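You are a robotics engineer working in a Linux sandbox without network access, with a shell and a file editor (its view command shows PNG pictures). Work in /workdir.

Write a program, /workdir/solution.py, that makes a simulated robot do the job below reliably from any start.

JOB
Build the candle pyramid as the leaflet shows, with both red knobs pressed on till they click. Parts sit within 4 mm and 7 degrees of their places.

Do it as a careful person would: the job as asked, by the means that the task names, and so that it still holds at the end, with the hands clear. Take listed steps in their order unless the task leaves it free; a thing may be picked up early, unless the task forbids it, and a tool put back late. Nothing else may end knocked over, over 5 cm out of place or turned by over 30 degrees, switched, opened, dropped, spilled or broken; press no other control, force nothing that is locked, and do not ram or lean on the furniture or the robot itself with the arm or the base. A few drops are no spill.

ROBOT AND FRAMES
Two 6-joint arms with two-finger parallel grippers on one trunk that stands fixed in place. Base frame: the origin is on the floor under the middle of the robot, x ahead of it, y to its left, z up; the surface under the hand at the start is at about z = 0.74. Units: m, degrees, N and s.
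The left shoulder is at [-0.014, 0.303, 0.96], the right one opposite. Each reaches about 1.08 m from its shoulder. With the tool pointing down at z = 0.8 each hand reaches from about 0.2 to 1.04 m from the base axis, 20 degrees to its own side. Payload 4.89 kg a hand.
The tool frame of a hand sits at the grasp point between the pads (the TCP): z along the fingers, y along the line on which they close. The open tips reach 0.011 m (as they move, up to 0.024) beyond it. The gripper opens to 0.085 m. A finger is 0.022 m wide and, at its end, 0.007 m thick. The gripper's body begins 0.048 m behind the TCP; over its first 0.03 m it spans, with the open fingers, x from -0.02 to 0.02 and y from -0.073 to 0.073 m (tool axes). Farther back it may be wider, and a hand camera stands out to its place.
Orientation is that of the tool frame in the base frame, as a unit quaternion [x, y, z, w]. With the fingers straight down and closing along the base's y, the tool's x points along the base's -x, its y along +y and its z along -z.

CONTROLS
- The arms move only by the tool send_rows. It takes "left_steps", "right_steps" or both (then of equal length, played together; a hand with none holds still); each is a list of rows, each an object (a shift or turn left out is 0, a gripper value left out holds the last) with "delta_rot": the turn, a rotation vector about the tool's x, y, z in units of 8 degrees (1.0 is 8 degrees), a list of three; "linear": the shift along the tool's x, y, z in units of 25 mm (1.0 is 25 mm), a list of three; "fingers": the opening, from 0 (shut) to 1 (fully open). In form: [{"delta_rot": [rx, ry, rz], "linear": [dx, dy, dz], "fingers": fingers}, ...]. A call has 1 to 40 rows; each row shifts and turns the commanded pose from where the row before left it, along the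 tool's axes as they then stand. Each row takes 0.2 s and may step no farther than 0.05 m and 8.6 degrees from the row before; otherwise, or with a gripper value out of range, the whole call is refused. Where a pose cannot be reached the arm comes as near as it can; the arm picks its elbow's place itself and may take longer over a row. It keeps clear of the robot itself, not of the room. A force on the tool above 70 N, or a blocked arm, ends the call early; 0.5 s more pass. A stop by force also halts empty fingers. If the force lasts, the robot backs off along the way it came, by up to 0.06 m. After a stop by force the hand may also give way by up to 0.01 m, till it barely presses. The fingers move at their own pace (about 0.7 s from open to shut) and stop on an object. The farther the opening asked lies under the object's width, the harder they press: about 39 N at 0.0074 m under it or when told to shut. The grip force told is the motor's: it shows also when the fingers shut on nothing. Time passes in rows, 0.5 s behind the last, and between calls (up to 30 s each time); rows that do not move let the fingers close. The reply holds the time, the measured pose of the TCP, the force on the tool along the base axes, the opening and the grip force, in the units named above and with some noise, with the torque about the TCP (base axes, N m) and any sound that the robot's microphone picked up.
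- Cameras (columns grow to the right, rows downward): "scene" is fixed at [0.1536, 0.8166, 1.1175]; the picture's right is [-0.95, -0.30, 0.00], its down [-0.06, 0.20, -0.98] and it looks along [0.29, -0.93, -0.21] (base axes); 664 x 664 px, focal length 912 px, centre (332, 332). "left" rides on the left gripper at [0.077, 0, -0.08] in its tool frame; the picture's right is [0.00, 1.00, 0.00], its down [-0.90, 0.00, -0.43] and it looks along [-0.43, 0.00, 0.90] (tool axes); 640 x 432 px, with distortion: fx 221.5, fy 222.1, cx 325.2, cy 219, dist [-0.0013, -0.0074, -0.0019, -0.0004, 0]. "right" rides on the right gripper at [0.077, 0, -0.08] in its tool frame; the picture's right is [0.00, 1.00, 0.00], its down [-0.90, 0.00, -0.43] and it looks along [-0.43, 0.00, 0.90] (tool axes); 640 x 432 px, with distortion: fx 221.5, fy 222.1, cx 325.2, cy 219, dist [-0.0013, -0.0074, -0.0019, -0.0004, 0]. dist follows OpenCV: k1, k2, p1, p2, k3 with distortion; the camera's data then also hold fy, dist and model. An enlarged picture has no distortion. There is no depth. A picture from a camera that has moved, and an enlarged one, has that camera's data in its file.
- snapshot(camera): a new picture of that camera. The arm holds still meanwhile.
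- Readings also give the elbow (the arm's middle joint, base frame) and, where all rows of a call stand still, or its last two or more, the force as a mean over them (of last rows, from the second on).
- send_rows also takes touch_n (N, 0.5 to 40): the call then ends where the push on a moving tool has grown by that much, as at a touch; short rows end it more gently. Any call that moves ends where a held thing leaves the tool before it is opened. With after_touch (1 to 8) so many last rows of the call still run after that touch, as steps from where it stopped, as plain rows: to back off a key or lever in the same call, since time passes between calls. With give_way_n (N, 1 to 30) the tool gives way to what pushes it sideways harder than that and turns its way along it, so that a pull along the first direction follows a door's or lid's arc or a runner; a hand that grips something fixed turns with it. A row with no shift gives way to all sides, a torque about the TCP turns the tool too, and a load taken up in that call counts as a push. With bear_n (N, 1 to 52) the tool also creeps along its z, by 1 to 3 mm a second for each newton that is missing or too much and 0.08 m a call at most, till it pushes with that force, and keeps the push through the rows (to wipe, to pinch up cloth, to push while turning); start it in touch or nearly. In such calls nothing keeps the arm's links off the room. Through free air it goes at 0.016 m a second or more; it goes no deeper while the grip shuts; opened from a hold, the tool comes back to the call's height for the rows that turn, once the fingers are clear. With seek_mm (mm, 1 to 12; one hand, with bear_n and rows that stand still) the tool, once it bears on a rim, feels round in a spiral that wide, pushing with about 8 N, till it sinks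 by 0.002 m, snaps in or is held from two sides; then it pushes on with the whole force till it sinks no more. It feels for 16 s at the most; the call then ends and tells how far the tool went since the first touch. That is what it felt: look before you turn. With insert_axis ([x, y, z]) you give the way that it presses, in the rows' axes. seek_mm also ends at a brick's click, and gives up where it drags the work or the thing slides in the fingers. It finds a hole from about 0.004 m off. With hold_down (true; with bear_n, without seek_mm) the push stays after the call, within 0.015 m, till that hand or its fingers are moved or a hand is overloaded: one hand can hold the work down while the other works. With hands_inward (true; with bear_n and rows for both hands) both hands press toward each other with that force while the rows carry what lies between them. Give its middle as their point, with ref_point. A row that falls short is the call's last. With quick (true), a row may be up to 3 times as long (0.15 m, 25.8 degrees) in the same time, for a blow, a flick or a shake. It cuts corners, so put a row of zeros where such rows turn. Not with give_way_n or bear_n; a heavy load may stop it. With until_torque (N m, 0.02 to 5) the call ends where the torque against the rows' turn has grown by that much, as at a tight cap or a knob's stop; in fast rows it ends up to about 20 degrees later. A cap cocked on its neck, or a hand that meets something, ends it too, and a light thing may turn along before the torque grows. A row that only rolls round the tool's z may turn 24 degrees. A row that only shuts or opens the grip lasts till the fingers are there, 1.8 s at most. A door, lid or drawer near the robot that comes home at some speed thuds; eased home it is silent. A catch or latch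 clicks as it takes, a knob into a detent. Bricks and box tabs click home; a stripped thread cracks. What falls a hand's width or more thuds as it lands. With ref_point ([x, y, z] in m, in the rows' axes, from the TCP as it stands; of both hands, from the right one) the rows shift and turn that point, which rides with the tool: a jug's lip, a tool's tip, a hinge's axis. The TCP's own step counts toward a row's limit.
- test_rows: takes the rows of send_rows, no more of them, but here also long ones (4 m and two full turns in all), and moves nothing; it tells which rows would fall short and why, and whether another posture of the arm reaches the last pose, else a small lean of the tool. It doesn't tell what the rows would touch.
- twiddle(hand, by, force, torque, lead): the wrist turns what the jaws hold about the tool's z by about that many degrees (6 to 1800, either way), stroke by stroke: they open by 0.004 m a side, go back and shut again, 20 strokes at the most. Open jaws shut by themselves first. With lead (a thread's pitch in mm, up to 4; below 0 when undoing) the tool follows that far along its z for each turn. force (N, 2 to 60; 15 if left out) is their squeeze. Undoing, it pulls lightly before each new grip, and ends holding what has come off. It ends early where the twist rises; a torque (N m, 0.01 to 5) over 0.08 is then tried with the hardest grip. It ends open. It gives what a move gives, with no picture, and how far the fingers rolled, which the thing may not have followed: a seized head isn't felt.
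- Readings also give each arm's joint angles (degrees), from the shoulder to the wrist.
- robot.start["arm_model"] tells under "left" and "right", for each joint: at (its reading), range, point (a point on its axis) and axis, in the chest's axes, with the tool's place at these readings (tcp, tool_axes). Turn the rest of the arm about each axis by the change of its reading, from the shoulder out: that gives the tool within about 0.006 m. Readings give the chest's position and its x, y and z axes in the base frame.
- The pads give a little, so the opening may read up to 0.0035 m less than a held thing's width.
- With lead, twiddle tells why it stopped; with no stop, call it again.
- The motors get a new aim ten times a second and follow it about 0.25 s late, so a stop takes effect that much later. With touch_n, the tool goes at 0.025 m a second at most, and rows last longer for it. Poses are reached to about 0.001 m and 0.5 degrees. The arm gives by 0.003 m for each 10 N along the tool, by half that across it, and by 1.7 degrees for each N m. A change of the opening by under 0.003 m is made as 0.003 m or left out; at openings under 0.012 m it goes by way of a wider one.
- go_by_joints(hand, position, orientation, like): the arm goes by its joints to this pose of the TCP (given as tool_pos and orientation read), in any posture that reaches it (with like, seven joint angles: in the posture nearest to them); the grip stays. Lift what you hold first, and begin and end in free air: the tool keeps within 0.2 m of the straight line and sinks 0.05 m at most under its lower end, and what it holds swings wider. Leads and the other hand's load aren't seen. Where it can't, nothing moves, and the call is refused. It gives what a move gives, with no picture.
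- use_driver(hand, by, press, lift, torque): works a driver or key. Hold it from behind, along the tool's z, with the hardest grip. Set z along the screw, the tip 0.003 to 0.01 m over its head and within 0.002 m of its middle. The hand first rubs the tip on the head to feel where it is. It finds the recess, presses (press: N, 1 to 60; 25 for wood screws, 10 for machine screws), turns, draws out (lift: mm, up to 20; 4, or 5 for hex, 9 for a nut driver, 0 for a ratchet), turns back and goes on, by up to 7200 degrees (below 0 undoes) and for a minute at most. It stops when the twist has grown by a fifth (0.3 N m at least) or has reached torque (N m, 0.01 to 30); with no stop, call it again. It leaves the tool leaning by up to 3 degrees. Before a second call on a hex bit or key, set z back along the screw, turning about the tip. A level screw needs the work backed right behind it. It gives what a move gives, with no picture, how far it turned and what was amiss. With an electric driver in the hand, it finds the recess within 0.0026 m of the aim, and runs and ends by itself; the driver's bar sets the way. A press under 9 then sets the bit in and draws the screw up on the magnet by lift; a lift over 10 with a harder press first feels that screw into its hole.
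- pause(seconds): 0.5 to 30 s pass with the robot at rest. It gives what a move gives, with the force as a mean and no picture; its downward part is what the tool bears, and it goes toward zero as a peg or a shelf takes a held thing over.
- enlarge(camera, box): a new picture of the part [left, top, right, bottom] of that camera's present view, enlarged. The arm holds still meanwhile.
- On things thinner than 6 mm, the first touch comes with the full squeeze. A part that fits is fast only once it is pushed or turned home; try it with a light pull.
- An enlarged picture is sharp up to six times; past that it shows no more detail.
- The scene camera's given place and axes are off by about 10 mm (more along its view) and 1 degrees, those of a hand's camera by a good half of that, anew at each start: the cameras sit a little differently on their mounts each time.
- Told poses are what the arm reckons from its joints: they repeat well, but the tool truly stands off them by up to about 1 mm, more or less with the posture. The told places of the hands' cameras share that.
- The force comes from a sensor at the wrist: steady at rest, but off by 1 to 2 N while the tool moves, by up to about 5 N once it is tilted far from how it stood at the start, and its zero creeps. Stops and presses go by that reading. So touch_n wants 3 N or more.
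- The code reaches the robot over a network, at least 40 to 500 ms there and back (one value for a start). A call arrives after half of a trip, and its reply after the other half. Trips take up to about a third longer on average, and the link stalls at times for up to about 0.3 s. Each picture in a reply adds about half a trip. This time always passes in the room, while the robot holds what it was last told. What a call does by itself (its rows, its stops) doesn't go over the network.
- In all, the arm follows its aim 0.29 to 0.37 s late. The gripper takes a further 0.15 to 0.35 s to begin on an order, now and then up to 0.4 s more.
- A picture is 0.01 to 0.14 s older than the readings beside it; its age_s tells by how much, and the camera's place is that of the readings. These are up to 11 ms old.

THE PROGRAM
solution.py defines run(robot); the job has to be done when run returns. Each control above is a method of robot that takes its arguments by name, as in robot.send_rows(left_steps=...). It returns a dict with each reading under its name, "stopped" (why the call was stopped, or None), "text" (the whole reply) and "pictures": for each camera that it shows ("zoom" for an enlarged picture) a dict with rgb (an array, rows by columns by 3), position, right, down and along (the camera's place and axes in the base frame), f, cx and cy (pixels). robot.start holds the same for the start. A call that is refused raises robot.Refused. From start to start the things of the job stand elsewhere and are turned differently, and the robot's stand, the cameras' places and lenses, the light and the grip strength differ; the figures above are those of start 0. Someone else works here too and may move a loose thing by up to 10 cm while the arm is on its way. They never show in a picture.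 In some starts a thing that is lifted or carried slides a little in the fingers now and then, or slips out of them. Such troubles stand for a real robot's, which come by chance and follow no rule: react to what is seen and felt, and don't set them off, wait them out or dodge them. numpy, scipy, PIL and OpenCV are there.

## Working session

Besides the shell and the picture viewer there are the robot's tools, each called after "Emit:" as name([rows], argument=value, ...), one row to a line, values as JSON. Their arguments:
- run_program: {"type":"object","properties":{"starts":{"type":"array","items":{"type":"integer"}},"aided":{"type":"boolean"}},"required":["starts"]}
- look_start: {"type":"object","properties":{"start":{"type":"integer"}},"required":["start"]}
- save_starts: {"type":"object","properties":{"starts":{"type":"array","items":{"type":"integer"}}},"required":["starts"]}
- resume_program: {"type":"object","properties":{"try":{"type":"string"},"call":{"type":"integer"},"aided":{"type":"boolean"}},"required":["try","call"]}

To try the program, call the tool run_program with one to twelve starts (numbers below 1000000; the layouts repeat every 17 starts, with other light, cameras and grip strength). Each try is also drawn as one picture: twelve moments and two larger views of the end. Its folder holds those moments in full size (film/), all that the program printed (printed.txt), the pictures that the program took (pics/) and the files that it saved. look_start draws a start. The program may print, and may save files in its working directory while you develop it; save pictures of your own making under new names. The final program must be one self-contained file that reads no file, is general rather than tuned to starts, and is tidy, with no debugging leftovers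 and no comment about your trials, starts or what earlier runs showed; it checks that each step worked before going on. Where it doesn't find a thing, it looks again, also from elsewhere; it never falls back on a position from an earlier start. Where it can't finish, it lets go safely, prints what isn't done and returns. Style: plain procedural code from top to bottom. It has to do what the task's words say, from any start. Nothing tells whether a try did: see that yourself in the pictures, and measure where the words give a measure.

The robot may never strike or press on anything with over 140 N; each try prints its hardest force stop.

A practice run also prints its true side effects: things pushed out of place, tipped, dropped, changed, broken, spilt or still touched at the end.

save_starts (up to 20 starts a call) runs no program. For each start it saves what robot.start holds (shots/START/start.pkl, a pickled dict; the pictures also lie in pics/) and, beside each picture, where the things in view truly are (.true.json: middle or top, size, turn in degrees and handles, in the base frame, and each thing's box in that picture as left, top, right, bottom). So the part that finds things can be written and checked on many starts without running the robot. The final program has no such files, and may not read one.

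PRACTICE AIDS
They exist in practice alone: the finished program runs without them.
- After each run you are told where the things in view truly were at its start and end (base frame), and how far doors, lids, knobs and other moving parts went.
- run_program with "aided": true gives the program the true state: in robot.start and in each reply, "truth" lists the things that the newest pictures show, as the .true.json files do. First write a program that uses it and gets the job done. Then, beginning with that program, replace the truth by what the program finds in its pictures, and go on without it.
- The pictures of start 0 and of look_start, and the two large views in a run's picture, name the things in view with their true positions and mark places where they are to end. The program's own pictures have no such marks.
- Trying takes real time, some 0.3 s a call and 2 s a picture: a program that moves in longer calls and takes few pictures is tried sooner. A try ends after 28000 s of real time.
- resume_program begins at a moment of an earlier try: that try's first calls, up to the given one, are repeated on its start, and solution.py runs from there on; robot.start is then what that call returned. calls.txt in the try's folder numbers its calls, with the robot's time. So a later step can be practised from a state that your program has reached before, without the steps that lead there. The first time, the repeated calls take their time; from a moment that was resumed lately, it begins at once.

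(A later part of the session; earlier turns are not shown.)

```bash
cd /workdir/dev && grep -n -E "DROP|TROUBLE|stray|down|shut|^\S+ spindle|inspect spindle|again spindle|nudge" ../runs/063_start334/log.txt | cut -c1-220 | tail -60
```

```text
52:[152|91]   shut 21.8 [-0.2  0.5  0.7] [-0.34 -0.3  -0.44]
64:[201|129]   shut 24.1 [0.6 1.3 2.2] [-0.26 -0.06 -0.02]
78:[271|184]   shut 25.2 [-1.   1.7  0. ] [-0.49  0.34 -0.17]
95:[349|244]   shut 13.7 [0.4 0.8 0.4] [ 0.27 -0.02  0.65]
107:[422|296]   shut 13.7 [0.2 0.6 1.1] [-0.11 -0.06  0.61]
118:[504|354]   shut 14.1 [0.1 0.2 0.2] [0.04 0.42 0.43]
129:[575|409]   shut 13.7 [0.4 0.5 0.5] [-0.25  0.15  0.89]
139:[646|464]   shut 18.1 [0.2 0.6 0.3] [ 0.47 -0.37 -0.42]
152:[714|514]   shut 17.8 [0.7 1.  0.3] [-0.11 -0.3   0.62]
170:[783|563] spindle (0, 0, 19) left ('slant', 0, 'wide', 8, 'firm', np.float64(11.0), 'cost', np.float64(0.01)) 
171:[793|569]   inspect spindle [97, 98] share 0.96 moved [ 0.37 -0.    0.02] at [0.6  0.25 0.75] tilt 0.14
172:[793|569] spindle (0, 0, 19) left ('slant', 0, 'wide', 8, 'firm', np.float64(11.0), 'cost', np.float64(0.0)) 
173:[804|576]   shut 7.8 [-0.1 -0.1  0.6] [-0.54  0.22  0.31]
175:[812|581] DROP ('spindle', 0) [50.1  38.39 91.56]
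177:[816|583] TROUBLE the spindle slipped out of the fingers
208:[866|621]   stray spindle 0.53 [0.82 0.11 0.82] 22.69
225:[910|630] spindle (0, 0, 19) right None 
226:[937|638]   inspect spindle [112, 113] share 0.06 moved [11.5   6.89  5.96] at [ 0.72 -0.07  0.75] tilt 93.13
228:[942|644]   again spindle [114, 115] share 0.42 moved [ 13.34 105.06  -5.4 ] tilt 35.59
229:[942|644] spindle (0, 0, 19) right ('slant', 15, 'wide', 8, 'firm', np.float64(10.9), 'cost', np.float64(0.35)) 
230:[963|651]   shut 0.0 [0.9 1.1 0.9] [-0.36 -0.45  0.25]
231:[965|652] TROUBLE the fingers did not get round the spindle
262:[1012|687]   stray spindle 0.51 [0.83 0.08 0.78] 23.08
279:[1055|696] spindle (0, 0, 19) right None 
280:[1077|704]   inspect spindle [129, 130] share 0.24 moved [ 0.33 -0.44 -1.79] at [ 0.88 -0.    0.74] tilt 90.44
282:[1081|710]   again spindle [131, 132] share 0.76 moved [-149.44   57.45   68.63] tilt 26.41
283:[1081|710] spindle (0, 0, 19) right ('slant', 15, 'wide', 8, 'firm', np.float64(10.9), 'cost', np.float64(0.24)) 
284:[1108|717]   shut 0.0 [0.2 1.5 0.6] [-0.05 -0.39  0.5 ]
285:[1109|718] TROUBLE the fingers did not get round the spindle
316:[1152|752]   stray spindle 0.5 [0.82 0.1  0.82] 21.39
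333:[1196|761] spindle (0, 0, 19) left None 
334:[1222|767]   inspect spindle [146, 147] share 0.19 moved [ 7.09 -0.23 -0.3 ] at [0.65 0.17 0.74] tilt 84.07
336:[1226|773]   again spindle [148, 149] share 0.59 moved [110.65 -27.74 -10.13] tilt 39.62
337:[1226|773] spindle (0, 0, 19) left ('slant', 15, 'wide', 8, 'firm', np.float64(10.9), 'cost', np.float64(0.44)) 
338:[1262|778]   shut 0.0 [-1.1  0.5  0.6] [ 0.16  0.05 -1.01]
339:[1264|779] TROUBLE the fingers did not get round the spindle
370:[1319|819]   stray spindle 0.5 [0.82 0.09 0.8 ] 24.49
387:[1362|828] spindle (0, 0, 19) right None 
388:[1394|836]   inspect spindle [164, 165] share 0.27 moved [-1.09 -0.9  -4.07] at [ 0.8  -0.08  0.74] tilt 91.29
390:[1398|842]   again spindle [166, 167] share 0.65 moved [-141.47  127.7    -3.13] tilt 15.17
391:[1398|842] spindle (0, 0, 19) right ('slant', 8, 'wide', 8, 'firm', np.float64(11.0), 'cost', np.float64(0.16)) 
392:[1428|849]   shut 0.0 [-0.1  0.9  1. ] [-0.39  0.62 -0.08]
393:[1429|850] TROUBLE the fingers did not get round the spindle
424:[1476|885]   stray spindle 0.52 [0.83 0.08 0.75] 54.15
441:[1519|894] spindle (0, 0, 19) right None 
442:[1541|902]   inspect spindle [181, 182] share 0.26 moved [-3.62 -0.94 -3.97] at [ 0.88 -0.    0.74] tilt 89.91
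444:[1545|908]   again spindle [183, 184] share 0.56 moved [-32.19  97.83 -21.39] tilt 42.54
445:[1545|908] spindle (0, 0, 19) right ('slant', 8, 'wide', 8, 'firm', np.float64(11.0), 'cost', np.float64(0.65)) 
446:[1572|915]   shut 0.0 [0.9 1.6 1.8] [ 0.24  0.27 -0.01]
447:[1574|916] TROUBLE the fingers did not get round the spindle
```

```bash
cd /workdir/dev && cat f_plan.py; sed -n 62,125p e_find.py
```

```text
# ---------------------------------------------------------------- routes and grasps

# For each kind: where along its axis it is gripped (from, best, to), its width there, how far the finger tips
# pass that point, and the height on the part under which the tips must not go (all mm).
GRIP = {'tree': (15, 18, 20, 26, 8, 8.7), 'snowman': (16, 19, 21, 25, 8, 8.7), 'candle': (35, 45, 53, 14, 12, 20),
        'pillar': (89, 98, 106, 18, 12, 20), 'spindle': (100, 118, 132, 8, 15, 30), 'turntable': (25, 30, 35, 22, 8, 20.5),
        'wheel': (27, 32, 36, 18, 7.5, 23), 'knob': (10, 11, 12, 24, 7, 3), 'beam': (6, 6, 9, 24, 4, 1.5)}
# Other places at which a rod may be gripped to lay it down elsewhere.
SPARE_GRIPS = {'candle': [(20, 28, 36, 14, 12, 0), (4, 10, 18, 14, 12, 0)], 'spindle': [(z - 12, z, z + 12, 8, 15, 0) for z in (15, 50, 85)],
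               'pillar': [(50, 59, 68, 18, 12, 0), (12, 17, 21, 18, 12, 0), (118, 126, 131, 8, 12, 111)]}
SPREAD = 0.012


def obstacles(without=None, cloth=False):
    things = [dict(kind=kind, pose=world[kind]) for kind in ('base', 'leaflet', *PLATE) if kind in world]
    things += [part for part in parts if part is not without and not part.get('hand')]
    points = [carry(thing['pose'], SKIN[thing['kind']]) for thing in things]
    return cKDTree(np.vstack(points + [world['cloth']] * cloth))


def laden_balls(hand, width):
    """The gripper, and what it holds, as balls in the tool frame."""
    balls, part = hand_balls(round(width, 3)), held(hand)
    if part:
        points = carry(part['grip'], SKIN[part['kind']][::7])
        balls = np.vstack([balls, np.column_stack([points, np.full(len(points), MM)])])
    return balls


def gaps(hand, pose, balls, tree):
    """How far each of the balls, and of the arm's lower links, is from the table, the things on it and the wall."""
    links = posture(hand, pose)[2]
    centres, radii = np.vstack([carry(pose, balls[:, :3]), links[:, :3]]), np.r_[balls[:, 3], links[:, 3]]
    distance = np.minimum(centres[:, 2] - TABLE, radii + 0.02)
    for group, bound in ((radii < 0.012, 0.032), (radii >= 0.012, 0.08)):
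        distance[group] = np.minimum(distance[group], tree.query(centres[group], distance_upper_bound=bound)[0])
    return np.minimum(distance - radii, headroom(centres, radii) + 0.02)


def ways(hand, start, goal):
    """Ways from start to goal as corner poses: the direct one, then up, across and down. A load is kept low."""
    yield [start, goal]
    path, swerves = (goal - start)[:3, 3] * [1, 1, 0], (0, 0.07, -0.07, 0.15, -0.15)
    aside = np.cross(Z, unit(path)) if np.linalg.norm(path) > 0.05 else toward(heading(start[:3, 3] - shoulder[hand]))
    options = itertools.product((0, 0.02, 0.04, 0.07, 0.1, 0.14, 0.19), swerves, swerves)
    for rise, first, last in sorted(options, key=lambda way: way[0] + (0.2 if held(hand) else 0.8) * (abs(way[1]) + abs(way[2]))):
        a, b = (off_wall(hand, raised(pose, max(start[2, 3], goal[2, 3]) + rise - pose[2, 3])) for pose in (start, goal))
        leg = route(hand, a, b, 0.02)
        bends = [within_reach(hand, shifted(leg[k], swerve * aside)) for k, swerve in ((len(leg) // 8, first), (-1 - len(leg) // 8, last)) if swerve]
        if all(reachable(hand, bend, -0.003) for bend in bends):
            yield [start, a, *bends, b, goal]


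def clear_ways(hand, goal, width):
    """Lists of poses that lead to a goal: first the mildest ways that are well clear of everything, then the narrow ones."""
    tree, balls = obstacles(cloth=True), laden_balls(hand, max(reading[hand]['width'], width or 0))
    ends, narrow = min(gaps(hand, pose, balls, tree).min() for pose in (command[hand], goal)), []
    for corners in ways(hand, command[hand], goal):
        straight_up, straight_down = (int(apart(*leg) < 0.03) for leg in (corners[:2], corners[-2:]))
        level, gap = corners[straight_up:len(corners) - straight_down] if len(corners) > 2 else corners, np.inf
        for pose in itertools.chain(level, *(route(hand, a, b, 0.012) for a, b in zip(level, level[1:]))):
            gap = min(gap, gaps(hand, pose, balls, tree).min())
            if gap < 0.002:
                break
        if gap >= 0.002:
            legs = [route(hand, a, b) + [b] for a, b in zip(corners, corners[1:]) if not np.allclose(a, b, atol=1e-5)]
            poses = sum(legs, []) or [goal]
            if gap >= (min(0.014, ends - 0.001) if len(corners) == 2 and ends > 0.007 else 0.014):
                if held(hand) and len(corners) > 2: log('   carry', [np.round(c[:3, 3], 2).tolist() for c in corners])
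                yield poses
            else:
                narrow.append((gap, poses))
    yield from (poses for _, poses in sorted(narrow, key=lambda way: -way[0]))


def fly_to_any(robot, hand, goals, width=None):
    """Goes to the first of some poses that there is a way to; tells whether there was one."""
    for goal in goals:
        for poses in itertools.islice(clear_ways(hand, goal, width), 24):
            verdict = test(robot, hand, poses)
            if 'fall short' not in verdict:
                send(robot, hand, poses, width=width, rest=1)
                return True
            if 'no clear posture' in verdict:
                break
    return False


def fly(robot, hand, goal, width=None):
    if not fly_to_any(robot, hand, [goal], width):
        raise Trouble(f'the {hand} hand has no clear way')


def parking(hand):
    swing = np.clip(heading(world['base'][:3, 3] - shoulder[hand]) - 65 * SIDE[hand], -55, 25)
    return off_wall(hand, frame([*(shoulder[hand] + 0.33 * toward(swing))[:2], 0.98], pointing(swing)))


def park(robot, hand):
    if apart(command[hand], parking(hand)) > 0.03:
        fly(robot, hand, parking(hand))


def make_room(robot, hand):
    """Parks the other arm."""
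    park(robot, other(hand))


def side_grip(slant, low, place, high, width, bite, lowest):
    """A part's pose in a tool that is so many degrees off its axis (above zero, with the camera high), its width, and where the pads may touch."""
    axes = turn(Y, 180 - slant)
    corner = place - bite * abs(axes[2, 2]) - 11 * abs(axes[0, 2])
    pose = frame((finger_reach(width * MM) - bite * MM) * Z, axes) @ frame(-(place + max(0, lowest - corner)) * MM * Z)
    return pose, width * MM, np.linspace(low * Z, high * Z, 15) * MM


def grips_for(part, seat):
    """Ways to hold a part, mildest first: each is a rating and what side_grip gives."""
    kind, before, after, middle = part['kind'], tilt(part['pose']), tilt(seat), middle_of(part['kind'])
    places = [(GRIP[kind], 151, 0)] + [(place, 98, 0.5) for place in SPARE_GRIPS.get(kind, ()) if min(before, after) > 20]
    grips = [(extra + 0.00035 * ((before - a) ** 2 + (after - a) ** 2) + 0.004 * min(a, 100), *side_grip(sign * a, *place))
             for place, most, extra in places for a in np.arange(0, most, 7.5) for sign in ((-1, 1) if a else (1,))
             if abs(after - a) < 70 and abs(before - a) < 70]
    if middle[2] < 0.035 and min(before, after) > 60:
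        grips += [(1.5 + 50 * abs(x), frame([x, 0, finger_reach(2 * middle[2]) - 0.008], turn(Z, roll) @ turn(Y, 90)) @ frame(-middle),
                   2 * middle[2], middle[None]) for x in (0, 0.005, -0.005) for roll in (90, -90)]
    return sorted(grips, key=lambda grip: grip[0])


def over_table(grip, rest, tips):
    """A grip made so much shallower that the finger tips stay over the table when the part is laid at rest."""
    rest = min((spun(rest, heading(rest[2, :3]) + a) for a in (0, 180)), key=lambda pose: (pose @ inv(grip))[2, 2])
    tool = rest @ inv(grip)
    return inv(raised(tool, max(0, TABLE + 0.0003 - (carry(tool, tips[:, :3])[:, 2] - tips[:, 3]).min()))) @ rest


def firmness(points, width):
    """How far (mm) the best of some points in the tool's frame is inside the pads' edges."""
    return np.minimum(0.011 - abs(points[:, 0]), finger_reach(width) - points[:, 2]).max() / MM


def risk(hand, pose, width, rise, tree, cloth):
    """A rating of the way straight down to a pose with the fingers so wide open; infinite where it cannot be gone."""
    if not (reachable(hand, pose) and reachable(hand, raised(pose, rise), 0.002)):
        return np.inf
    balls = hand_balls(round(width, 3))
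    (*_, roll), stretch, links = posture(hand, pose)
    needed = np.where(np.r_[balls[:, 3], links[:, 3]] > 0.0045, 0.005, 0.0007)
    total = 25 * max(0, stretch - 0.77) + 0.01 * max(0, abs(roll) - 130)
    for height in np.arange(0, rise, 0.012):
        gap = gaps(hand, raised(pose, height), balls, tree) - needed
        if gap.min() < 0:
            return np.inf
        total += 0.03 * (np.maximum(0, 1 - gap / 0.01) ** 2).sum()
    if cloth.n:
        total += 0.05 * (cloth.query(carry(pose, balls[:, :3]), distance_upper_bound=0.045)[0] < balls[:, 3] + 0.004).sum()
    return total


def rise_for(hold, tool):
    """How far the tool has to rise for the finger tips to be well over the part that it has held at this pose."""
    tips = carry(tool, hand_balls(round(hold['width'] + SPREAD, 3))[:, :3])[:, 2].min()
    return max(0.03, carry(tool @ hold['grip'], SKIN[hold['kind']])[:, 2].max() + 0.012 - tips)


def turns_for(kind):
    """The turns about its own axis with which a part may go into its seat."""
    return np.arange(0, 360, PERIOD.get(kind, 15))


def placing_risk(hold, seat, depth, spare, tree, cloth):
    tool = seat @ inv(hold['grip'])
    if tool[2, 2] > -0.25:
        return np.inf
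    return risk(hold['hand'], raised(tool, spare), hold['width'] + SPREAD, max(rise_for(hold, tool), depth + 0.015), tree, cloth)


def choose_turn(part, seat, depth):
    """The turn with which the held part is best put into its seat."""
    tree, cloth = obstacles(), cKDTree(world['cloth'])

    def cost(turned):
        rating = placing_risk(part, spun(seat, turned), depth, 0.001, tree, cloth)
        if rating == np.inf:
            rating = 5 + placing_risk(part, spun(seat, turned), depth, 0.005, tree, cloth)
        return rating + 0.002 * posture_change(part['hand'], spun(seat, turned) @ inv(part['grip']))
    least, turned = min((cost(turned), turned) for turned in part['turned'] + turns_for(part['kind']))
    if least == np.inf:
        raise Trouble(f"the {part['kind']} cannot be put in as it lies in the fingers")
    return turned


def choose_grasp(part, seat, depth, limit=np.inf, hands=HANDS):
    """The best way to take a part so that it can be put straight into a seat: hand, grip, and where to pick it."""
    kind, pose, best = part['kind'], part['pose'], dict(cost=limit)
    tree, cloth = obstacles(part), cKDTree(world['cloth'])
    if abs(tilt(pose) - 90) > 60:
        spins = np.arange(0, 360, {'beam': 180, 'turntable': 22.5}.get(kind, 15))
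    else:
        spins = heading(pose[2, :3]) + np.array([0, 12, -12, 25, -25, 180, 192, 168, 205, 155])
    for (effort, plain, width, touched), hand in itertools.product(grips_for(part, seat), hands):
        rough, places = effort + 0.3 * (apart(command[hand], parking(hand)) < 0.03), {}
        tips = np.vstack([hand_balls(round(width + more, 3)) for more in (0, SPREAD)])
        if tilt(seat) > 20:
            plain = over_table(plain, seat, tips)
        for spin in spins:
            tool = spun(pose, spin) @ inv(plain)
            if rough > best['cost'] or tool[2, 2] > -0.4 or not reachable(hand, tool):
                continue
            for _ in range(5):
                tool = raised(tool, max(0, 0.0013 - gaps(hand, tool, tips[tips[:, 2] > finger_reach(width) - 0.011], tree).min()))
            hold = dict(kind=kind, hand=hand, grip=inv(tool) @ pose, width=width, pick=tool)
            firm, rise = firmness(carry(hold['grip'], touched), width), rise_for(hold, tool)
            cost = rough + 0.25 * max(0, 6.5 - firm) ** 2 + 0.002 * posture_change(hand, tool)
            cost += sum(0.7 for tried in failed if tried[:2] == (kind, hand) and (tried[2] * tool)[:3, :3].sum() > 2.7)
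            if firm > 2 and cost < best['cost']:
                cost += risk(hand, tool, width + SPREAD, rise, tree, cloth)
            if firm <= 2 or cost >= best['cost']:
                continue
            for turned in turns_for(kind) - spin * (kind not in PERIOD):
                key = (round(turned + spin) % 360, *np.round(hold['grip'][:3, 3], 3))
                if key not in places:
                    places[key] = placing_risk(hold, spun(seat, turned), depth, 0.001, tree, cloth)
                if cost + places[key] < best['cost']:
                    best = dict(hold, cost=cost + places[key], rise=rise, turned=turned, firm=firm)
    return best if 'hand' in best else None


def resting_places(part):
    """Poses in which a part can be laid down on a clear spot of the table, nearest to the base first."""
    kind, things = part['kind'], obstacles(part, cloth=True).data
    room = cKDTree(things[:, :2]).query(world['table'])[0] - np.linalg.norm(SKIN[kind] - middle_of(kind), axis=1).max()
    spots = sorted(world['table'][room > 0.025], key=lambda spot: np.linalg.norm(spot - world['base'][:2, 3]))
    chosen = []
    for spot in spots:
        if len(chosen) < 5 and all(np.linalg.norm(spot - earlier) > 0.07 for earlier in chosen):
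            chosen.append(spot)
    slants = [RESTS[kind][0][0]] + [85] * int(kind == 'knob' and tilt(part['pose']) > 100)
    return [frame([*spot, 0], turn(Z, a)) @ resting(kind, slant, TABLE) for slant in slants for spot in chosen for a in range(0, 360, 30)]


def choose_relay(part, seat, depth, limit):
    """A pose on the table from which a part is much easier to put into its seat, and the way to lay it there."""
    best = None, None
    for rest in resting_places(part) if choose_grasp(part, part['pose'], 0) else ():
        kept, part['pose'] = part['pose'], rest
        onward = choose_grasp(part, seat, depth, min(limit, 3.3))
        part['pose'] = kept
        plan = onward and choose_grasp(part, rest, 0, limit - onward['cost'])
        if plan:
            best, limit = (rest, plan), plan['cost'] + onward['cost'] - 0.3
            if plan['cost'] < 1.3:
                break
    return best


def strokes_for(part):
    """Shifts along the table that would bring a part farther into the open, each with its gain."""
    skin, things = carry(part['pose'], SKIN[part['kind']][::5]), obstacles(part, cloth=True).data
    low, tall = (cKDTree(things[things[:, 2] > skin[:, 2].min() + height, :2]) for height in (0.004, 0.05))
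    table, middle = cKDTree(world['table']), skin.mean(0)

    def room(shift):
        near = [min(tree.query((skin + shift)[:, :2])[0].min(), most) for tree, most in ((low, 0.025), (tall, 0.06))]
        return near[0], near[0] + 0.3 * near[1] - 0.5 * table.query((middle + shift)[:2])[0] - 0.08 * np.linalg.norm(shift)
    strokes, (gap, start) = [], room(np.zeros(3))
    for yaw in range(0, 360, 10):
        for length in np.arange(0.01, 0.13, 0.01):
            left, rating = room(length * toward(yaw))
            if left < min(gap, 0.002) + 0.02 * (length - 0.06) - 0.0005:
                break
            strokes.append((rating - start, length * toward(yaw)))
    return sorted((stroke for stroke in strokes if stroke[0] > 0 and np.linalg.norm(stroke[1]) > 0.025), key=lambda stroke: -stroke[0])


def choose_nudge(part):
    """The best way to push a part into the open with the shut finger tips: hand, first pose and shift of the tool, and of the part."""
    skin, tree, cloth = carry(part['pose'], SKIN[part['kind']]), obstacles(part), cKDTree(world['cloth'])
    whole, axis, best = obstacles(), carry(part['pose'], np.outer((1, 0.05, 1.95), middle_of(part['kind']))), (np.inf, None)
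    for gain, shift in strokes_for(part):
        way = unit(shift)
        for aim in axis[axis @ way <= axis[0] @ way]:
            ahead = skin[abs((skin - aim) @ np.cross(Z, way)) < 0.006]
            back, floor = ((aim - ahead) @ way).max() + 0.016, skin[:, 2].min() + 0.002
            for hand, (lean, yaw), roll in itertools.product(HANDS, [(0, 0)] + [(25, a) for a in range(0, 360, 60)], range(0, 360, 90)):
                cost = -100 * gain + 0.02 * lean + 0.8 * (abs(way @ part['pose'][:3, 2]) < 0.9 and aim @ way < axis[0] @ way)
                tool = frame(aim - back * way, turn(toward(yaw), lean) @ pointing(heading(way), 0, roll)) @ frame(-finger_reach(0) * Z)
                lowest = carry(tool, hand_balls(0.0)[:, :3])[:, 2].min()
                for height in np.arange(floor, ahead[:, 2].max() - 0.004, 0.004) if cost < best[0] and reachable(hand, tool) else ():
                    first, stroke = raised(tool, height - lowest), shift + 0.008 * way
                    total = cost + 80 * (height - floor) + risk(hand, first, 0, 0.04, whole, cloth)
                    for share in np.linspace(1, 0.1, 7):
                        total += risk(hand, shifted(first, share * stroke), 0, 0.04, tree, cloth) / 7 if total < best[0] else 0
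                    best = min(best, (total, (hand, first, stroke, shift)), key=lambda option: option[0])
    return best[1]


def posture_change(hand, pose):
    return abs(posture(hand, pose)[0] - posture(hand, command[hand])[0])[1:].sum()

def level_slice(chart, z):
    """The colours that the views show, on average, at each point of the chart at this height."""
    level = round(z / 0.004)
    if level not in chart['slices']:
        total = np.zeros((chart['size'], chart['size'], 10), np.float32)
        for view in chart['views']:
            back = inv(view['camera'])
            lens = np.array([[view['f'], 0, view['centre'][0]], [0, view['f'], view['centre'][1]], [0, 0, 1]])
            plane = lens @ np.column_stack([back[:3, 1] * CELL, back[:3, 0] * CELL, carry(back, [*chart['corner'], level * 0.004])])
            steps = np.arange(chart['size'])
            depth = np.float32(plane[2, 2] + plane[2, 0] * steps + plane[2, 1] * steps[:, None])
            seen = cv2.warpPerspective(colours(view), plane, total.shape[:2], flags=cv2.INTER_LINEAR | cv2.WARP_INVERSE_MAP)
            total += seen * (depth > 0.05)[..., None]
        chart['slices'][level] = np.uint8(255 * total[..., :-1] / (total[..., -1:] + 0.1 * len(chart['views']))).transpose(2, 0, 1).copy()
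    return chart['slices'][level]


def marks(points, colour, weight):
    """Points (mm) of a pattern that should have a colour, or with a weight below zero should not."""
    return [(*point[:3], colour, weight / len(points)) for point in points]


def match(chart, pattern, attitudes, allowed=None, count=1):
    """The best places for a pattern of marks in any of the attitudes, as (score, pose), best first."""
    pattern, size = np.array(pattern), chart['size']
    best, which = np.zeros((size, size), np.float32), np.zeros((size, size), int)
    for k, attitude in enumerate(attitudes):
        score = np.zeros((size, size), np.float32)
        for point, (colour, weight) in zip(carry(attitude, pattern[:, :3] * MM), pattern[:, 3:]):
            i, j = np.round(point[:2] / CELL).astype(int)
            layer = level_slice(chart, max(point[2], TABLE))[int(colour), max(i, 0):size + min(i, 0), max(j, 0):size + min(j, 0)]
            score[max(-i, 0):size - max(i, 0), max(-j, 0):size - max(j, 0)] += np.float32(weight / 255) * layer
        if allowed is not None:
            score *= allowed[k]
        which[score > best] = k
        best = np.maximum(best, score)
    found = []
    for _ in range(count):
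        i, j = np.unravel_index(best.argmax(), best.shape)
        found.append((float(best[i, j]), shifted(attitudes[which[i, j]], [*(chart['corner'] + CELL * np.array([i, j])), 0])))
        cv2.circle(best, (int(j), int(i)), 8, 0, -1)
    return found


def covered(chart, things, margin=0.0):
    """The cells of the chart that lie under these things."""
    mask = np.zeros((chart['size'], chart['size']), np.uint8)
    for thing in things:
        cells = (carry(thing['pose'], SKIN[thing['kind']])[:, :2] - chart['corner']) / CELL
        cv2.fillConvexPoly(mask, cv2.convexHull(np.int32(cells[:, ::-1] + 0.5)), 1)
    return cv2.dilate(mask, disc(margin)) > 0


def disc(radius):
    return cv2.getStructuringElement(cv2.MORPH_ELLIPSE, (2 * round(radius / CELL) + 1,) * 2)


def brightness(views, pose, holes, z):
    """How bright the views are where a thing at this pose has its holes."""
    points = carry(pose, np.array([(x + dx, y + dy, z) for x, y in holes for dx, dy, _ in regular(4, 1.5, 0)]) * MM)
    seen = np.vstack([sample(view['image'], project(view, points)[None])[0, in_sight(view, points)] for view in views])
    return seen.mean() if len(seen) else np.inf
```

```bash
cd /workdir/dev && sed -n 175,228p ../runs/063_start334/log.txt | cut -c1-260; cat t52.py; cat ov.py; cat off.py | head -70
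```

```text
[812|581] DROP ('spindle', 0) [50.1  38.39 91.56]
[816|583]    lost None 0.0 [ 0.75 -0.    0.85] ['heard: thud']
[816|583] TROUBLE the spindle slipped out of the fingers
[840|601] overview right [99, 100, 101, 102]
[854|612] overview left [103, 104, 105]
[854|612]   find base 0.46 0.54 [0.74 0.06 0.76] -123.04
[866|621] review [106, 107, 108] 0.95 [ 0.14 -0.3   0.06]
[866|621]   review snowman 0.89 [1.16 0.49 0.12]
[866|621]   review tree 0.87 [1.02 0.39 0.4 ]
[866|621]   review turntable 0.87 [0.28 0.07 2.24]
[866|621]   review candle 0.93 [ 0.31 -0.3   0.67]
[866|621]   review candle 0.86 [ 0.75 -0.7   1.3 ]
[866|621]   review candle 0.93 [ 0.25 -1.07  1.29]
[866|621]   review candle 0.85 [ 0.29 -0.82  0.75]
[866|621]   review pillar 0.83 [0.46 0.52 0.1 ]
[866|621]   review pillar 0.92 [0.26 0.29 0.09]
[866|621] small board 0.75 1.0
[866|621] large board 0.45 0.78
[866|621]   found turntable [(0.26, [0.676, 0.102, 0.768], 0), (0.26, [0.689, 0.12, 0.768], 0)]
[866|621]   last turntable 1
[866|621]   found beam [(0.86, [0.796, -0.23, 0.764], 0), (0.64, [0.781, -0.215, 0.764], 0), (0.63, [0.814, -0.245, 0.764], 0)]
[866|621]   last beam 0.84
[866|621]   found candle [(0.52, [0.866, -0.32, 0.765], 90), (0.47, [0.946, -0.098, 0.765], 90)]
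[866|621]   last candle 1
[866|621]   found knob [(0.81, [0.871, -0.32, 0.768], 0), (0.77, [0.954, -0.1, 0.768], 0), (0.17, [0.889, -0.355, 0.75], 0), (0.15, [0.974, -0.105, 0.768], 0)]
[866|621]   last knob 0.61
[866|621]   found wheel [(0.72, [1.041, -0.198, 0.778], 0), (0.64, [1.061, -0.203, 0.76], 0), (0.55, [1.021, -0.193, 0.778], 0)]
[866|621]   ranked [0.72, 0.64, 0.55]
[866|621]   last wheel 0.78
[866|621]   found spindle [(0.25, [0.681, -0.013, 0.744], 90), (0.25, [0.654, 0.025, 0.762], 90), (0.24, [0.704, 0.155, 0.744], 90)]
[866|621]   ranked [0.25, 0.24, 0.25]
[866|621]   last spindle 0.27
[866|621]    near 0.75 [(0.53, 23), (0.49, 8), (0.46, 55), (0.45, 55), (0.42, 32)]
[866|621]   stray spindle 0.53 [0.82 0.11 0.82] 22.69
[866|621]   found pillar [(0.29, [0.841, 0.057, 0.749], 90), (0.27, [0.791, -0.028, 0.767], 90)]
[866|621]   last pillar 1
[866|621]   found tree [(0.3, [0.654, 0.325, 0.752], 99), (0.3, [0.591, 0.447, 0.752], 99)]
[866|621]   last tree 1
[866|621]   found snowman [(0.41, [0.739, 0.032, 0.77], 99), (0.33, [0.719, 0.042, 0.77], 99)]
[866|621]   last snowman 1
[910|630] review [109, 110, 111] 0.95 [ 0.04  0.16 -0.05]
[910|630]   review snowman 0.89 [1.16 0.51 0.24]
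[910|630]   review tree 0.81 [1.   0.37 0.37]
[910|630]   review turntable 0.84 [0.21 0.08 2.12]
[910|630]   review candle 0.9 [ 0.27 -0.33  0.75]
[910|630]   review candle 0.9 [ 0.75 -0.64  1.35]
[910|630]   review candle 0.91 [ 0.29 -1.1   1.21]
[910|630]   review candle 0.85 [ 0.18 -0.7   0.78]
[910|630]   review pillar 0.78 [0.44 0.72 0.1 ]
[910|630]   review pillar 0.9 [0.29 0.39 0.05]
[910|630] spindle (0, 0, 19) right None 
[937|638]   inspect spindle [112, 113] share 0.06 moved [11.5   6.89  5.96] at [ 0.72 -0.07  0.75] tilt 93.13
[942|644]    near 0.94 [(0.42, 36), (0.41, 37), (0.39, 48), (0.3, 44), (0.29, 43)]
[942|644]   again spindle [114, 115] share 0.42 moved [ 13.34 105.06  -5.4 ] tilt 35.59
from off import *
import off
CASES=[('061_start313',n) for n in (123,157,181,229,244,272)]+[('061_start315',n) for n in (120,140,166,195)]
def case(run,n):
    V=[load(run,k) for k in range(n,n+3)]; d=V[0]; world.clear(); world.update(d['world']); table_colour.update(d['table'])
    parts[:]=[p for p in d['parts'] if 'seat' in p]
    return [dict(v,near=depth_map(v,parts)) for v in V]
if __name__=='__main__':
    ims=[]
    for c in (CASES[3],CASES[6]):
        V=case(*c); S=[sifted(v) for v in V]
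        ch=atlas(S,world['base'][:3,3],0.13)
        ims+=[np.uint8(255*np.dstack([colours(S[0])[...,EDGE]]*3)),np.uint8(255*np.dstack([colours(S[0])[...,ORANGE]]*3))]
        z=0.772 if c==CASES[3] else 0.78
        ims+=[cv2.resize(np.dstack([level_slice(ch,z)[k]]*3),None,fx=4,fy=4,interpolation=0) for k in (EDGE,ORANGE)]
    mont(ims,'/workdir/v/m.png',4,440)
from off import *
# usage: ov.py run n[:kind] ...  overlay of the looked-at thing (prior cyan; pose at the following view magenta)
run=sys.argv[1]; ims=[]
for a in sys.argv[2:]:
    if '_start' in a: run=a; continue
    n=int(a); v=load(run,n); th=v['thing']; im=v['rgb'][:,:,::-1].copy()
    if th: im=overlay(v,th['kind'],th['pose'],im)
    ims.append((im,f'{run[-7:]} {n} {th and th["kind"]}'))
mont([i for i,_ in ims],'/workdir/v/m.png',min(4,len(ims)),480,[l for _,l in ims])
import glob,sys,pickle,json,time
for _f in sorted(glob.glob('/workdir/dev/[a-k]_*.py')): exec(compile(open(_f).read(),_f,'exec'))
np.set_printoptions(precision=4,suppress=True,linewidth=200)
def log(*a): print(*[round(float(x),4) if isinstance(x,(float,np.floating)) else x for x in a])
shoulder.update(left=np.array([.06,.42,.96]),right=np.array([.06,-.42,.96])); mount.update(left=CAMERA,right=CAMERA)
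def load(run,n):
    f=glob.glob(f'/workdir/runs/{run}/v{n:03d}.pkl')[0]
    d=pickle.load(open(f,'rb')); d['rgb']=cv2.imread(f[:-4]+'.png')[:,:,::-1].copy()
    d['image']=cv2.GaussianBlur(d['rgb'].astype(np.float32),(0,0),0.7)+8
    d['size']=np.array(d['rgb'].shape[1::-1])
    if 'near' not in d: d['near']=depth_map(d)
    return d
def draw(view,pts,im=None,col=(0,255,0),scale=1):
    if im is None: im=cv2.resize(view['rgb'][:,:,::-1],None,fx=scale,fy=scale,interpolation=cv2.INTER_CUBIC)
    for u in project(view,pts): cv2.circle(im,tuple(np.round(((u+.5)*scale-.5)*16).astype(int).clip(-99999,99999).tolist()),12,col,-1,cv2.LINE_AA,4)
    return im
def overlay(view,kind,pose,im=None,col=(255,255,0),scale=1,others=()):
    P=carry(pose,outline(kind,carry(inv(pose),view['camera'][:3,3])/MM)[:,:3]*MM)
    return draw(view,P[in_sight(view,P)],im,col,scale)
def truth(s):
    T={}
    for c in ('scene','left','right'):
        for t in json.load(open(f'/workdir/shots/{s%17}/pics/000_{c}.true.json'))['things']: T[(t['name'],tuple(t['centre']))]=t
    return list(T.values())
sys.path.append('/workdir')
from mont import mont
def state(run):
    d=glob.glob(f'/workdir/runs/{run}')[0]
    st=pickle.load(open(d+'/state.pkl','rb')); mount.update(st['mount']); table_colour.update(st['table']); world.clear(); world['base']=st['base']; parts.clear(); shoulder.update(st['shoulder'])
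    import re
    ns=[int(x) for l in open(d+'/log.txt') if 'overview' in l for x in re.findall(r'\d+',l.split('overview')[1])]
    V=[load(run,n) for n in ns]
    for h in HANDS: learn_table_colour(h,[v for v in V if v['hand']==h])
    return V
NAMES={'thin candle':'candle','turned pillar':'pillar','wooden tree':'tree','wooden snowman':'snowman','thin spindle':'spindle','white turntable':'turntable','green beam':'beam','vane wheel':'wheel','round knob':'knob'}
MID={'candle':31.5,'pillar':66,'tree':27.5,'snowman':26.5,'spindle':70,'turntable':19.5,'beam':6,'wheel':20,'knob':10.5}
def err(s,kind,pose):
    c=carry(pose,MID[kind]*MM*Z); T=[t for t in truth(s) if NAMES.get(t['name'])==kind]
    if not T: return -1.
    return min(np.linalg.norm(c-t['centre']) for t in T)/MM
for _h in HANDS: lens[_h]=dict(f=221.5,centre=np.array([325.,219]),size=np.array([640,432])); command[_h]=frame([.4,-.6*SIDE[_h],1.06],pointing(0)); reading[_h]=dict(pose=command[_h],width=.085,squeeze=0)
def scatter(sets,title='',W=620,H=520):
    A=np.vstack([s[0] for s in sets if len(s[0])]); lo,hi=A.min(0),A.max(0); pad=(hi-lo)*.04+1e-9; lo=lo-pad; hi=hi+pad
    im=np.full((H,W,3),255,np.uint8); f=lambda p:(int((p[0]-lo[0])/(hi[0]-lo[0])*W),int(H-(p[1]-lo[1])/(hi[1]-lo[1])*H))
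    for k in (0,1):
        st=10**np.floor(np.log10((hi-lo)[k]/3)); st*=5 if (hi-lo)[k]/st>20 else 2 if (hi-lo)[k]/st>12 else 1
        for x in np.arange(np.ceil(lo[k]/st)*st,hi[k],st):
            a,b=((x,lo[1]),(x,hi[1])) if k==0 else ((lo[0],x),(hi[0],x)); cv2.line(im,f(a),f(b),(220,220,220)); cv2.putText(im,f'{x:.3g}',(f(a)[0]+2,f(a)[1]-3),0,.4,(0,0,0))
    for P,c,r in sets:
        for p in P: cv2.circle(im,f(p),r,c,-1)
    cv2.putText(im,title,(200,14),0,.55,(0,0,0)); return im
def loadstate(run,call):
    S,t=pickle.load(open(f'/workdir/runs/{run}/state{call}.pkl','rb'))
    for k in S:
        if isinstance(S[k],dict): globals()[k].clear(); globals()[k].update(S[k])
        else: globals()[k][:]=S[k]
    for p in parts:
        if 'seat' in p: p['seat']=next(s for s in SEATS if s[0]==p['seat'][0] and s[2][:2]==p['seat'][2][:2])
def dry():
    g=globals(); g['test']=lambda *a:''
    def send(robot,hand,poses,width=None,**k):
        for i,p in enumerate(poses):
            a,s,l=posture(hand,p); print('   ',i+1,hand,p[:3,3].round(3),a.round(),round(s,3),reachable(hand,p),'wrist',l[0,:3].round(2))
        if poses: command[hand]=poses[-1]; reading[hand]['pose']=poses[-1]
    g['send']=send
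    class Stop(Exception): pass
    def look(*a,**k): print('look'); return None
    g['look']=look
def loadview(run,call,n):
    loadstate(run,call); d=pickle.load(open(f'/workdir/runs/{run}/v{n:03d}.pkl','rb'))
```

```bash
cd /workdir/dev && python3 ov.py 063_start334 106 107 108 114 115 131 132 148
```

```text
(no output)
```

View /workdir/v/m.png

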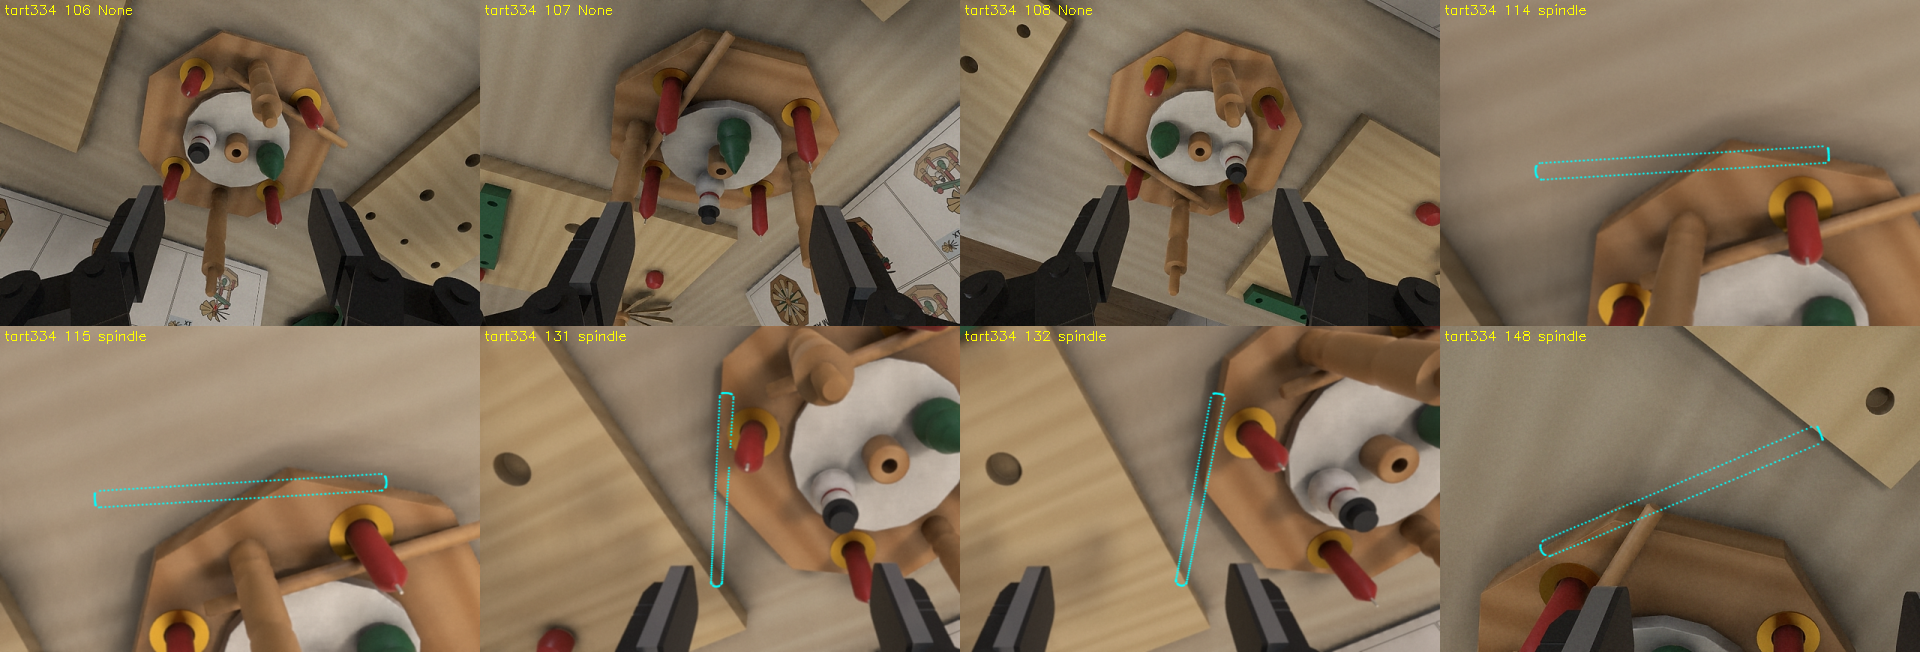

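```bash
cd /workdir/dev && cat t51.py; cat d_see.py
```

```text
from off import *
import off
def getcase(k):
    S,part,seat=pickle.load(open(f'/tmp/case{k}.pkl','rb'))
    for n in S:
        g=getattr(off,n)
        if isinstance(S[n],dict): g.clear(); g.update(S[n])
        else: g[:]=S[n]
    for p in parts:
        if 'seat' in p: p['seat']=next(s for s in SEATS if s[0]==p['seat'][0] and s[2][:2]==p['seat'][2][:2])
    failed.clear(); return part,next(s for s in SEATS if s[0]==seat[0] and s[2]==seat[2])
if __name__=='__main__':
    ims=[]
    for k in range(6):
        part,seat=getcase(k); t=time.time(); rest,plan=choose_way(part,seat); t1=time.time()
        print(k,plan and {n:np.round(plan[n],3) if n!='hand' else plan[n] for n in ('hand','width','cost','firm')},rest is not None and round(tilt(rest)),round(t1-t,1))
        nu=choose_nudge(part); print('   nudge',nu and (nu[0],nu[1][:3,3],nu[1][:3,2],nu[2]),round(time.time()-t1,1))
        ex=[(carry(part['pose'],SKIN[part['kind']][::9]),(0,0,0))]
        if nu: ex+=[(carry(nu[1],hand_balls(0.)[:,:3]),(255,0,255)),(carry(part['pose'],SKIN[part['kind']][::19])+nu[3],(128,128,128))]
        if rest is not None: ex+=[(carry(rest,SKIN[part['kind']][::19]),(0,200,255))]
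        ims.append(plot(part['pose'][:3,3],0.2,ex,420))
    cv2.imwrite('/workdir/v/m.png',np.vstack([np.hstack(ims[:3]),np.hstack(ims[3:])]))

# ---------------------------------------------------------------- pictures

def as_view(hand, picture):
    """A picture with its poses. The camera's data are steadier than the tool's reading, but stand off it by a fixed amount."""
    told = frame(picture['position'], np.column_stack([picture['right'], picture['down'], picture['along']])) @ inv(CAMERA)
    offsets[hand].append(reading[hand]['pose'] @ inv(told))
    tool = np.mean(offsets[hand], 0) @ told
    return dict(hand=hand, told=told, tool=tool, camera=tool @ mount[hand], width=reading[hand]['width'], f=picture['f'],
                centre=np.array([picture['cx'], picture['cy']]) - 0.5, size=np.array(picture['rgb'].shape[1::-1]),
                image=cv2.GaussianBlur(picture['rgb'].astype(np.float32), (0, 0), 0.7) + 8)


def project(view, points):
    local = carry(inv(view['camera']), points)
    return view['centre'] + view['f'] * local[..., :2] / np.maximum(local[..., 2:], 0.01)


def box_round(hand, tool, points, margin):
    """The corners of the part of a hand camera's picture that shows these points."""
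    local, size = carry(inv(tool @ mount[hand]), points), lens[hand]['size']
    depth = np.maximum(local[:, 2:], 0.03)
    pixels, pad = lens[hand]['centre'] + lens[hand]['f'] * local[:, :2] / depth, lens[hand]['f'] * margin / np.median(depth)
    span = np.maximum(np.ptp(pixels, axis=0) + 2 * pad, 95)
    low = np.clip((pixels.min(0) + pixels.max(0) - span) / 2, 0, size - 95)
    return low, np.clip((pixels.min(0) + pixels.max(0) + span) / 2, low + 95, size)


def look(robot, hand, points=None, thing=None, margin=0.012):
    """An undistorted picture from a hand's camera: all of its view, or enlarged on these points of a thing."""
    box = ((0, 0), lens[hand]['size']) if points is None else box_round(hand, reading[hand]['pose'], points, margin)
    view = as_view(hand, robot.enlarge(camera=hand, box=np.ravel(box).astype(int).tolist())['pictures']['zoom'])
    view['near'] = depth_map(view, [part for part in parts if part is not thing and (points is not None or 'hand' in part)])
    return view


def foreseen(hand, tool, points, thing):
    """The share of a thing's points that the camera would see with the tool at this pose."""
    low, high = box_round(hand, tool, points, 0.01)
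    view = dict(tool=tool, camera=tool @ mount[hand], width=reading[hand]['width'], f=3 * lens[hand]['f'],
                centre=3 * (lens[hand]['centre'] - low), size=np.int32(3 * (high - low)))
    others = [dict(part, pose=tool @ part['grip']) if part.get('hand') == hand else part for part in parts if part is not thing]
    view['near'] = depth_map(view, others)
    return in_sight(view, points).mean()


def aimed(point, distance, axes):
    """The tool pose with these axes whose camera looks at the point from this far."""
    return frame(point - axes @ (distance * CAMERA[:3, 2] + CAMERA[:3, 3]), axes)


def sample(image, pixels):
    flat = pixels.reshape(-1, pixels.shape[-2], 2).astype(np.float32)
    values = cv2.remap(image, flat, None, cv2.INTER_LINEAR, borderMode=cv2.BORDER_REPLICATE)
    return values.reshape(pixels.shape[:-1] + image.shape[2:])


def depth_map(view, others=()):
    """How near the view's own gripper and the other things are, at a quarter of the picture's size."""
    balls = hand_balls(round(view['width'], 3)).copy()
    balls[:, :3] = carry(view['tool'], balls[:, :3])
    skins = [carry(thing['pose'], SKIN[thing['kind']][::2]) for thing in others]
    balls = np.vstack([balls] + [np.column_stack([skin, np.full(len(skin), 2 * MM)]) for skin in skins])
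    depth, pixels = carry(inv(view['camera']), balls[:, :3])[:, 2], project(view, balls[:, :3]) / 4
    size = view['f'] * balls[:, 3] / np.maximum(depth, 0.01) / 4
    near = np.full(view['size'][::-1] // 4 + 1, 9, np.float32)
    shown = np.flatnonzero((depth > 0.04) & (abs(pixels - view['size'] / 8) < view['size'] / 8 + size[:, None]).all(1))
    for i in shown[np.argsort(-depth[shown])]:
        cv2.circle(near, (round(pixels[i, 0]), round(pixels[i, 1])), int(size[i] + 1), float(depth[i]), -1)
    return near


def in_sight(view, points):
    pixels, depth = project(view, points), carry(inv(view['camera']), points)[:, 2]
    inside = (pixels > 5).all(1) & (pixels < view['size'] - 6).all(1) & (depth > 0.04)
    cells = np.where(inside[:, None], pixels / 4 + 0.5, 0).astype(int)
    x, y, z = carry(inv(view['tool']), points).T
    pinched = (abs(abs(y) - view['width'] / 2) < 0.0015) & (abs(x) < 0.012) & (abs(z) < 0.026)
    return inside & ~pinched & (view['near'][cells[:, 1], cells[:, 0]] > depth - 0.004)


# ---------------------------------------------------------------- fitting a shape to the edges in pictures

MIX = np.array([[1 / 3, 1 / 3, 1 / 3], [2, -2, 0], [0, 1.5, -1.5]], np.float32)


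def edge_profiles(view, pixels, normals, reach):
    """Steps along each normal, and how sharply brightness and colour change there."""
    steps = np.arange(-np.ceil(reach) - 3, np.ceil(reach) + 3.1, 0.5)
    line, along = pixels[:, None] + steps[:, None] * normals[:, None], normals[:, None, ::-1] * [1, -1]
    profile = np.mean([sample(view['image'], line + k * along) for k in (-1.5, 0, 1.5)], axis=0)
    slope = 2 * ndimage.gaussian_filter1d(profile, 1.5, axis=1, order=1) / ndimage.gaussian_filter1d(profile, 8, axis=1)
    return steps, np.linalg.norm(slope @ MIX.T, axis=2)


def contour(thing, pose, view, anchor):
    """The visible edge points of a thing, their pixels and normals, and their shift for a nudge of the anchor."""
    curves = outline(thing['kind'], carry(inv(pose), view['camera'][:3, 3]) / MM)
    points = carry(pose, curves[:, :3] * MM)
    shown = in_sight(view, points) & (points[:, 2] > thing.get('floor', 0))
    points, tangents = points[shown], curves[shown, 3:] @ pose[:3, :3].T
    pixels = project(view, points)
    normals = unit(project(view, points + 1e-4 * tangents) - pixels)[:, ::-1] * [1, -1]
    moves = [np.tile(axis, (len(points), 1)) for axis in anchor[:3, :3].T]
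    moves += [np.cross(axis, points - anchor[:3, 3]) for axis in anchor[:3, :3].T]
    slopes = np.column_stack([((project(view, points + 1e-5 * m) - pixels) * normals).sum(1) / 1e-5 for m in moves])
    return pixels, normals, slopes


def edge_peaks(steps, strength, reach):
    """For each profile the offset and strength of the sharpest edge near its middle."""
    rated = np.sqrt(strength) * np.exp(-0.5 * (steps / reach) ** 2)
    crest = (strength[:, 1:-1] > strength[:, :-2]) & (strength[:, 1:-1] >= strength[:, 2:])
    best, rows = (rated[:, 1:-1] * crest).argmax(1) + 1, np.arange(len(strength))
    a, b, c = (strength[rows, best + k] for k in (-1, 0, 1))
    return steps[best] + 0.25 * np.clip((c - a) / np.maximum(2 * b - a - c, 1e-9), -1, 1), b


def best_fit(results):
    return max(results, key=lambda result: result[1])


def fit(thing, views, slack, anchor=None):
    """Moves a thing's pose onto the edges in the views; returns it and the share of its outline that was found.

    slack is how far off the pose may be, in mm along and degrees about the axes of the anchor.
    """
    anchor = thing['pose'] if anchor is None else anchor
    sigma, local = np.r_[np.multiply(slack[:3], MM), np.radians(slack[3:])] + 1e-7, inv(anchor) @ thing['pose']

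    def contours(step):
        moved = nudged(anchor, step)
        found = [(view, *contour(thing, moved @ local, view, moved)) for view in views]
        return [c for c in found if len(c[1]) >= 8]

    def refine(step, reaches):
        share = 0.0
        for reach in reaches:
            found = contours(step)
            if not found:
                return 0.0, step
            peaks = [edge_peaks(*edge_profiles(view, pixels, normals, reach), reach) for view, pixels, normals, _ in found]
            (miss, strength), slopes = np.hstack(peaks), np.vstack([c[3] for c in found])
            trust, change = np.clip((strength - 0.012) / 0.03, 0, 1), np.zeros(6)
            for _ in range(4):
                weight = trust / (1 + ((miss - slopes @ change) / (0.3 * reach)) ** 2) ** 2 / 4
                normal = slopes.T @ (weight[:, None] * slopes) + np.diag(sigma ** -2)
                change = np.linalg.solve(normal, slopes.T @ (weight * miss) - step / sigma ** 2)
            step, share = step + change, np.mean(trust * (abs(miss - slopes @ change) < 1.0))
        return share, step

    # Many random poses are rated on the edge profiles, and the best few are refined.
    trials, rating = np.random.default_rng(0).normal(size=(3000, 6)) * sigma, np.zeros(3000)
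    trials[0], blur = 0, 1.5
    for view, pixels, normals, slopes in contours(np.zeros(6)):
        shifts = trials @ slopes.T
        reach = min(60, np.percentile(abs(shifts), 99) + 2)
        steps, strength = edge_profiles(view, pixels, normals, reach)
        blur = max(blur, reach / 10)
        strength = ndimage.maximum_filter1d(np.minimum(strength, 0.08), int(reach / 5) + 1, axis=1)
        cells = np.clip(np.round((shifts - steps[0]) * 2), 0, len(steps) - 1).astype(int)
        rating += ndimage.gaussian_filter1d(strength, reach / 10 + 1, axis=1)[np.arange(len(pixels)), cells].sum(1)
    starts = [trials[0], *trials[np.argsort(-rating)[:4]]]
    step = max((refine(start, (2 * blur, 1.4 * blur, blur, 2)) for start in starts), key=lambda result: result[0])[1]
    share, step = refine(step, (2, 1.5, 1.5))
    return nudged(anchor, step) @ local, share
```

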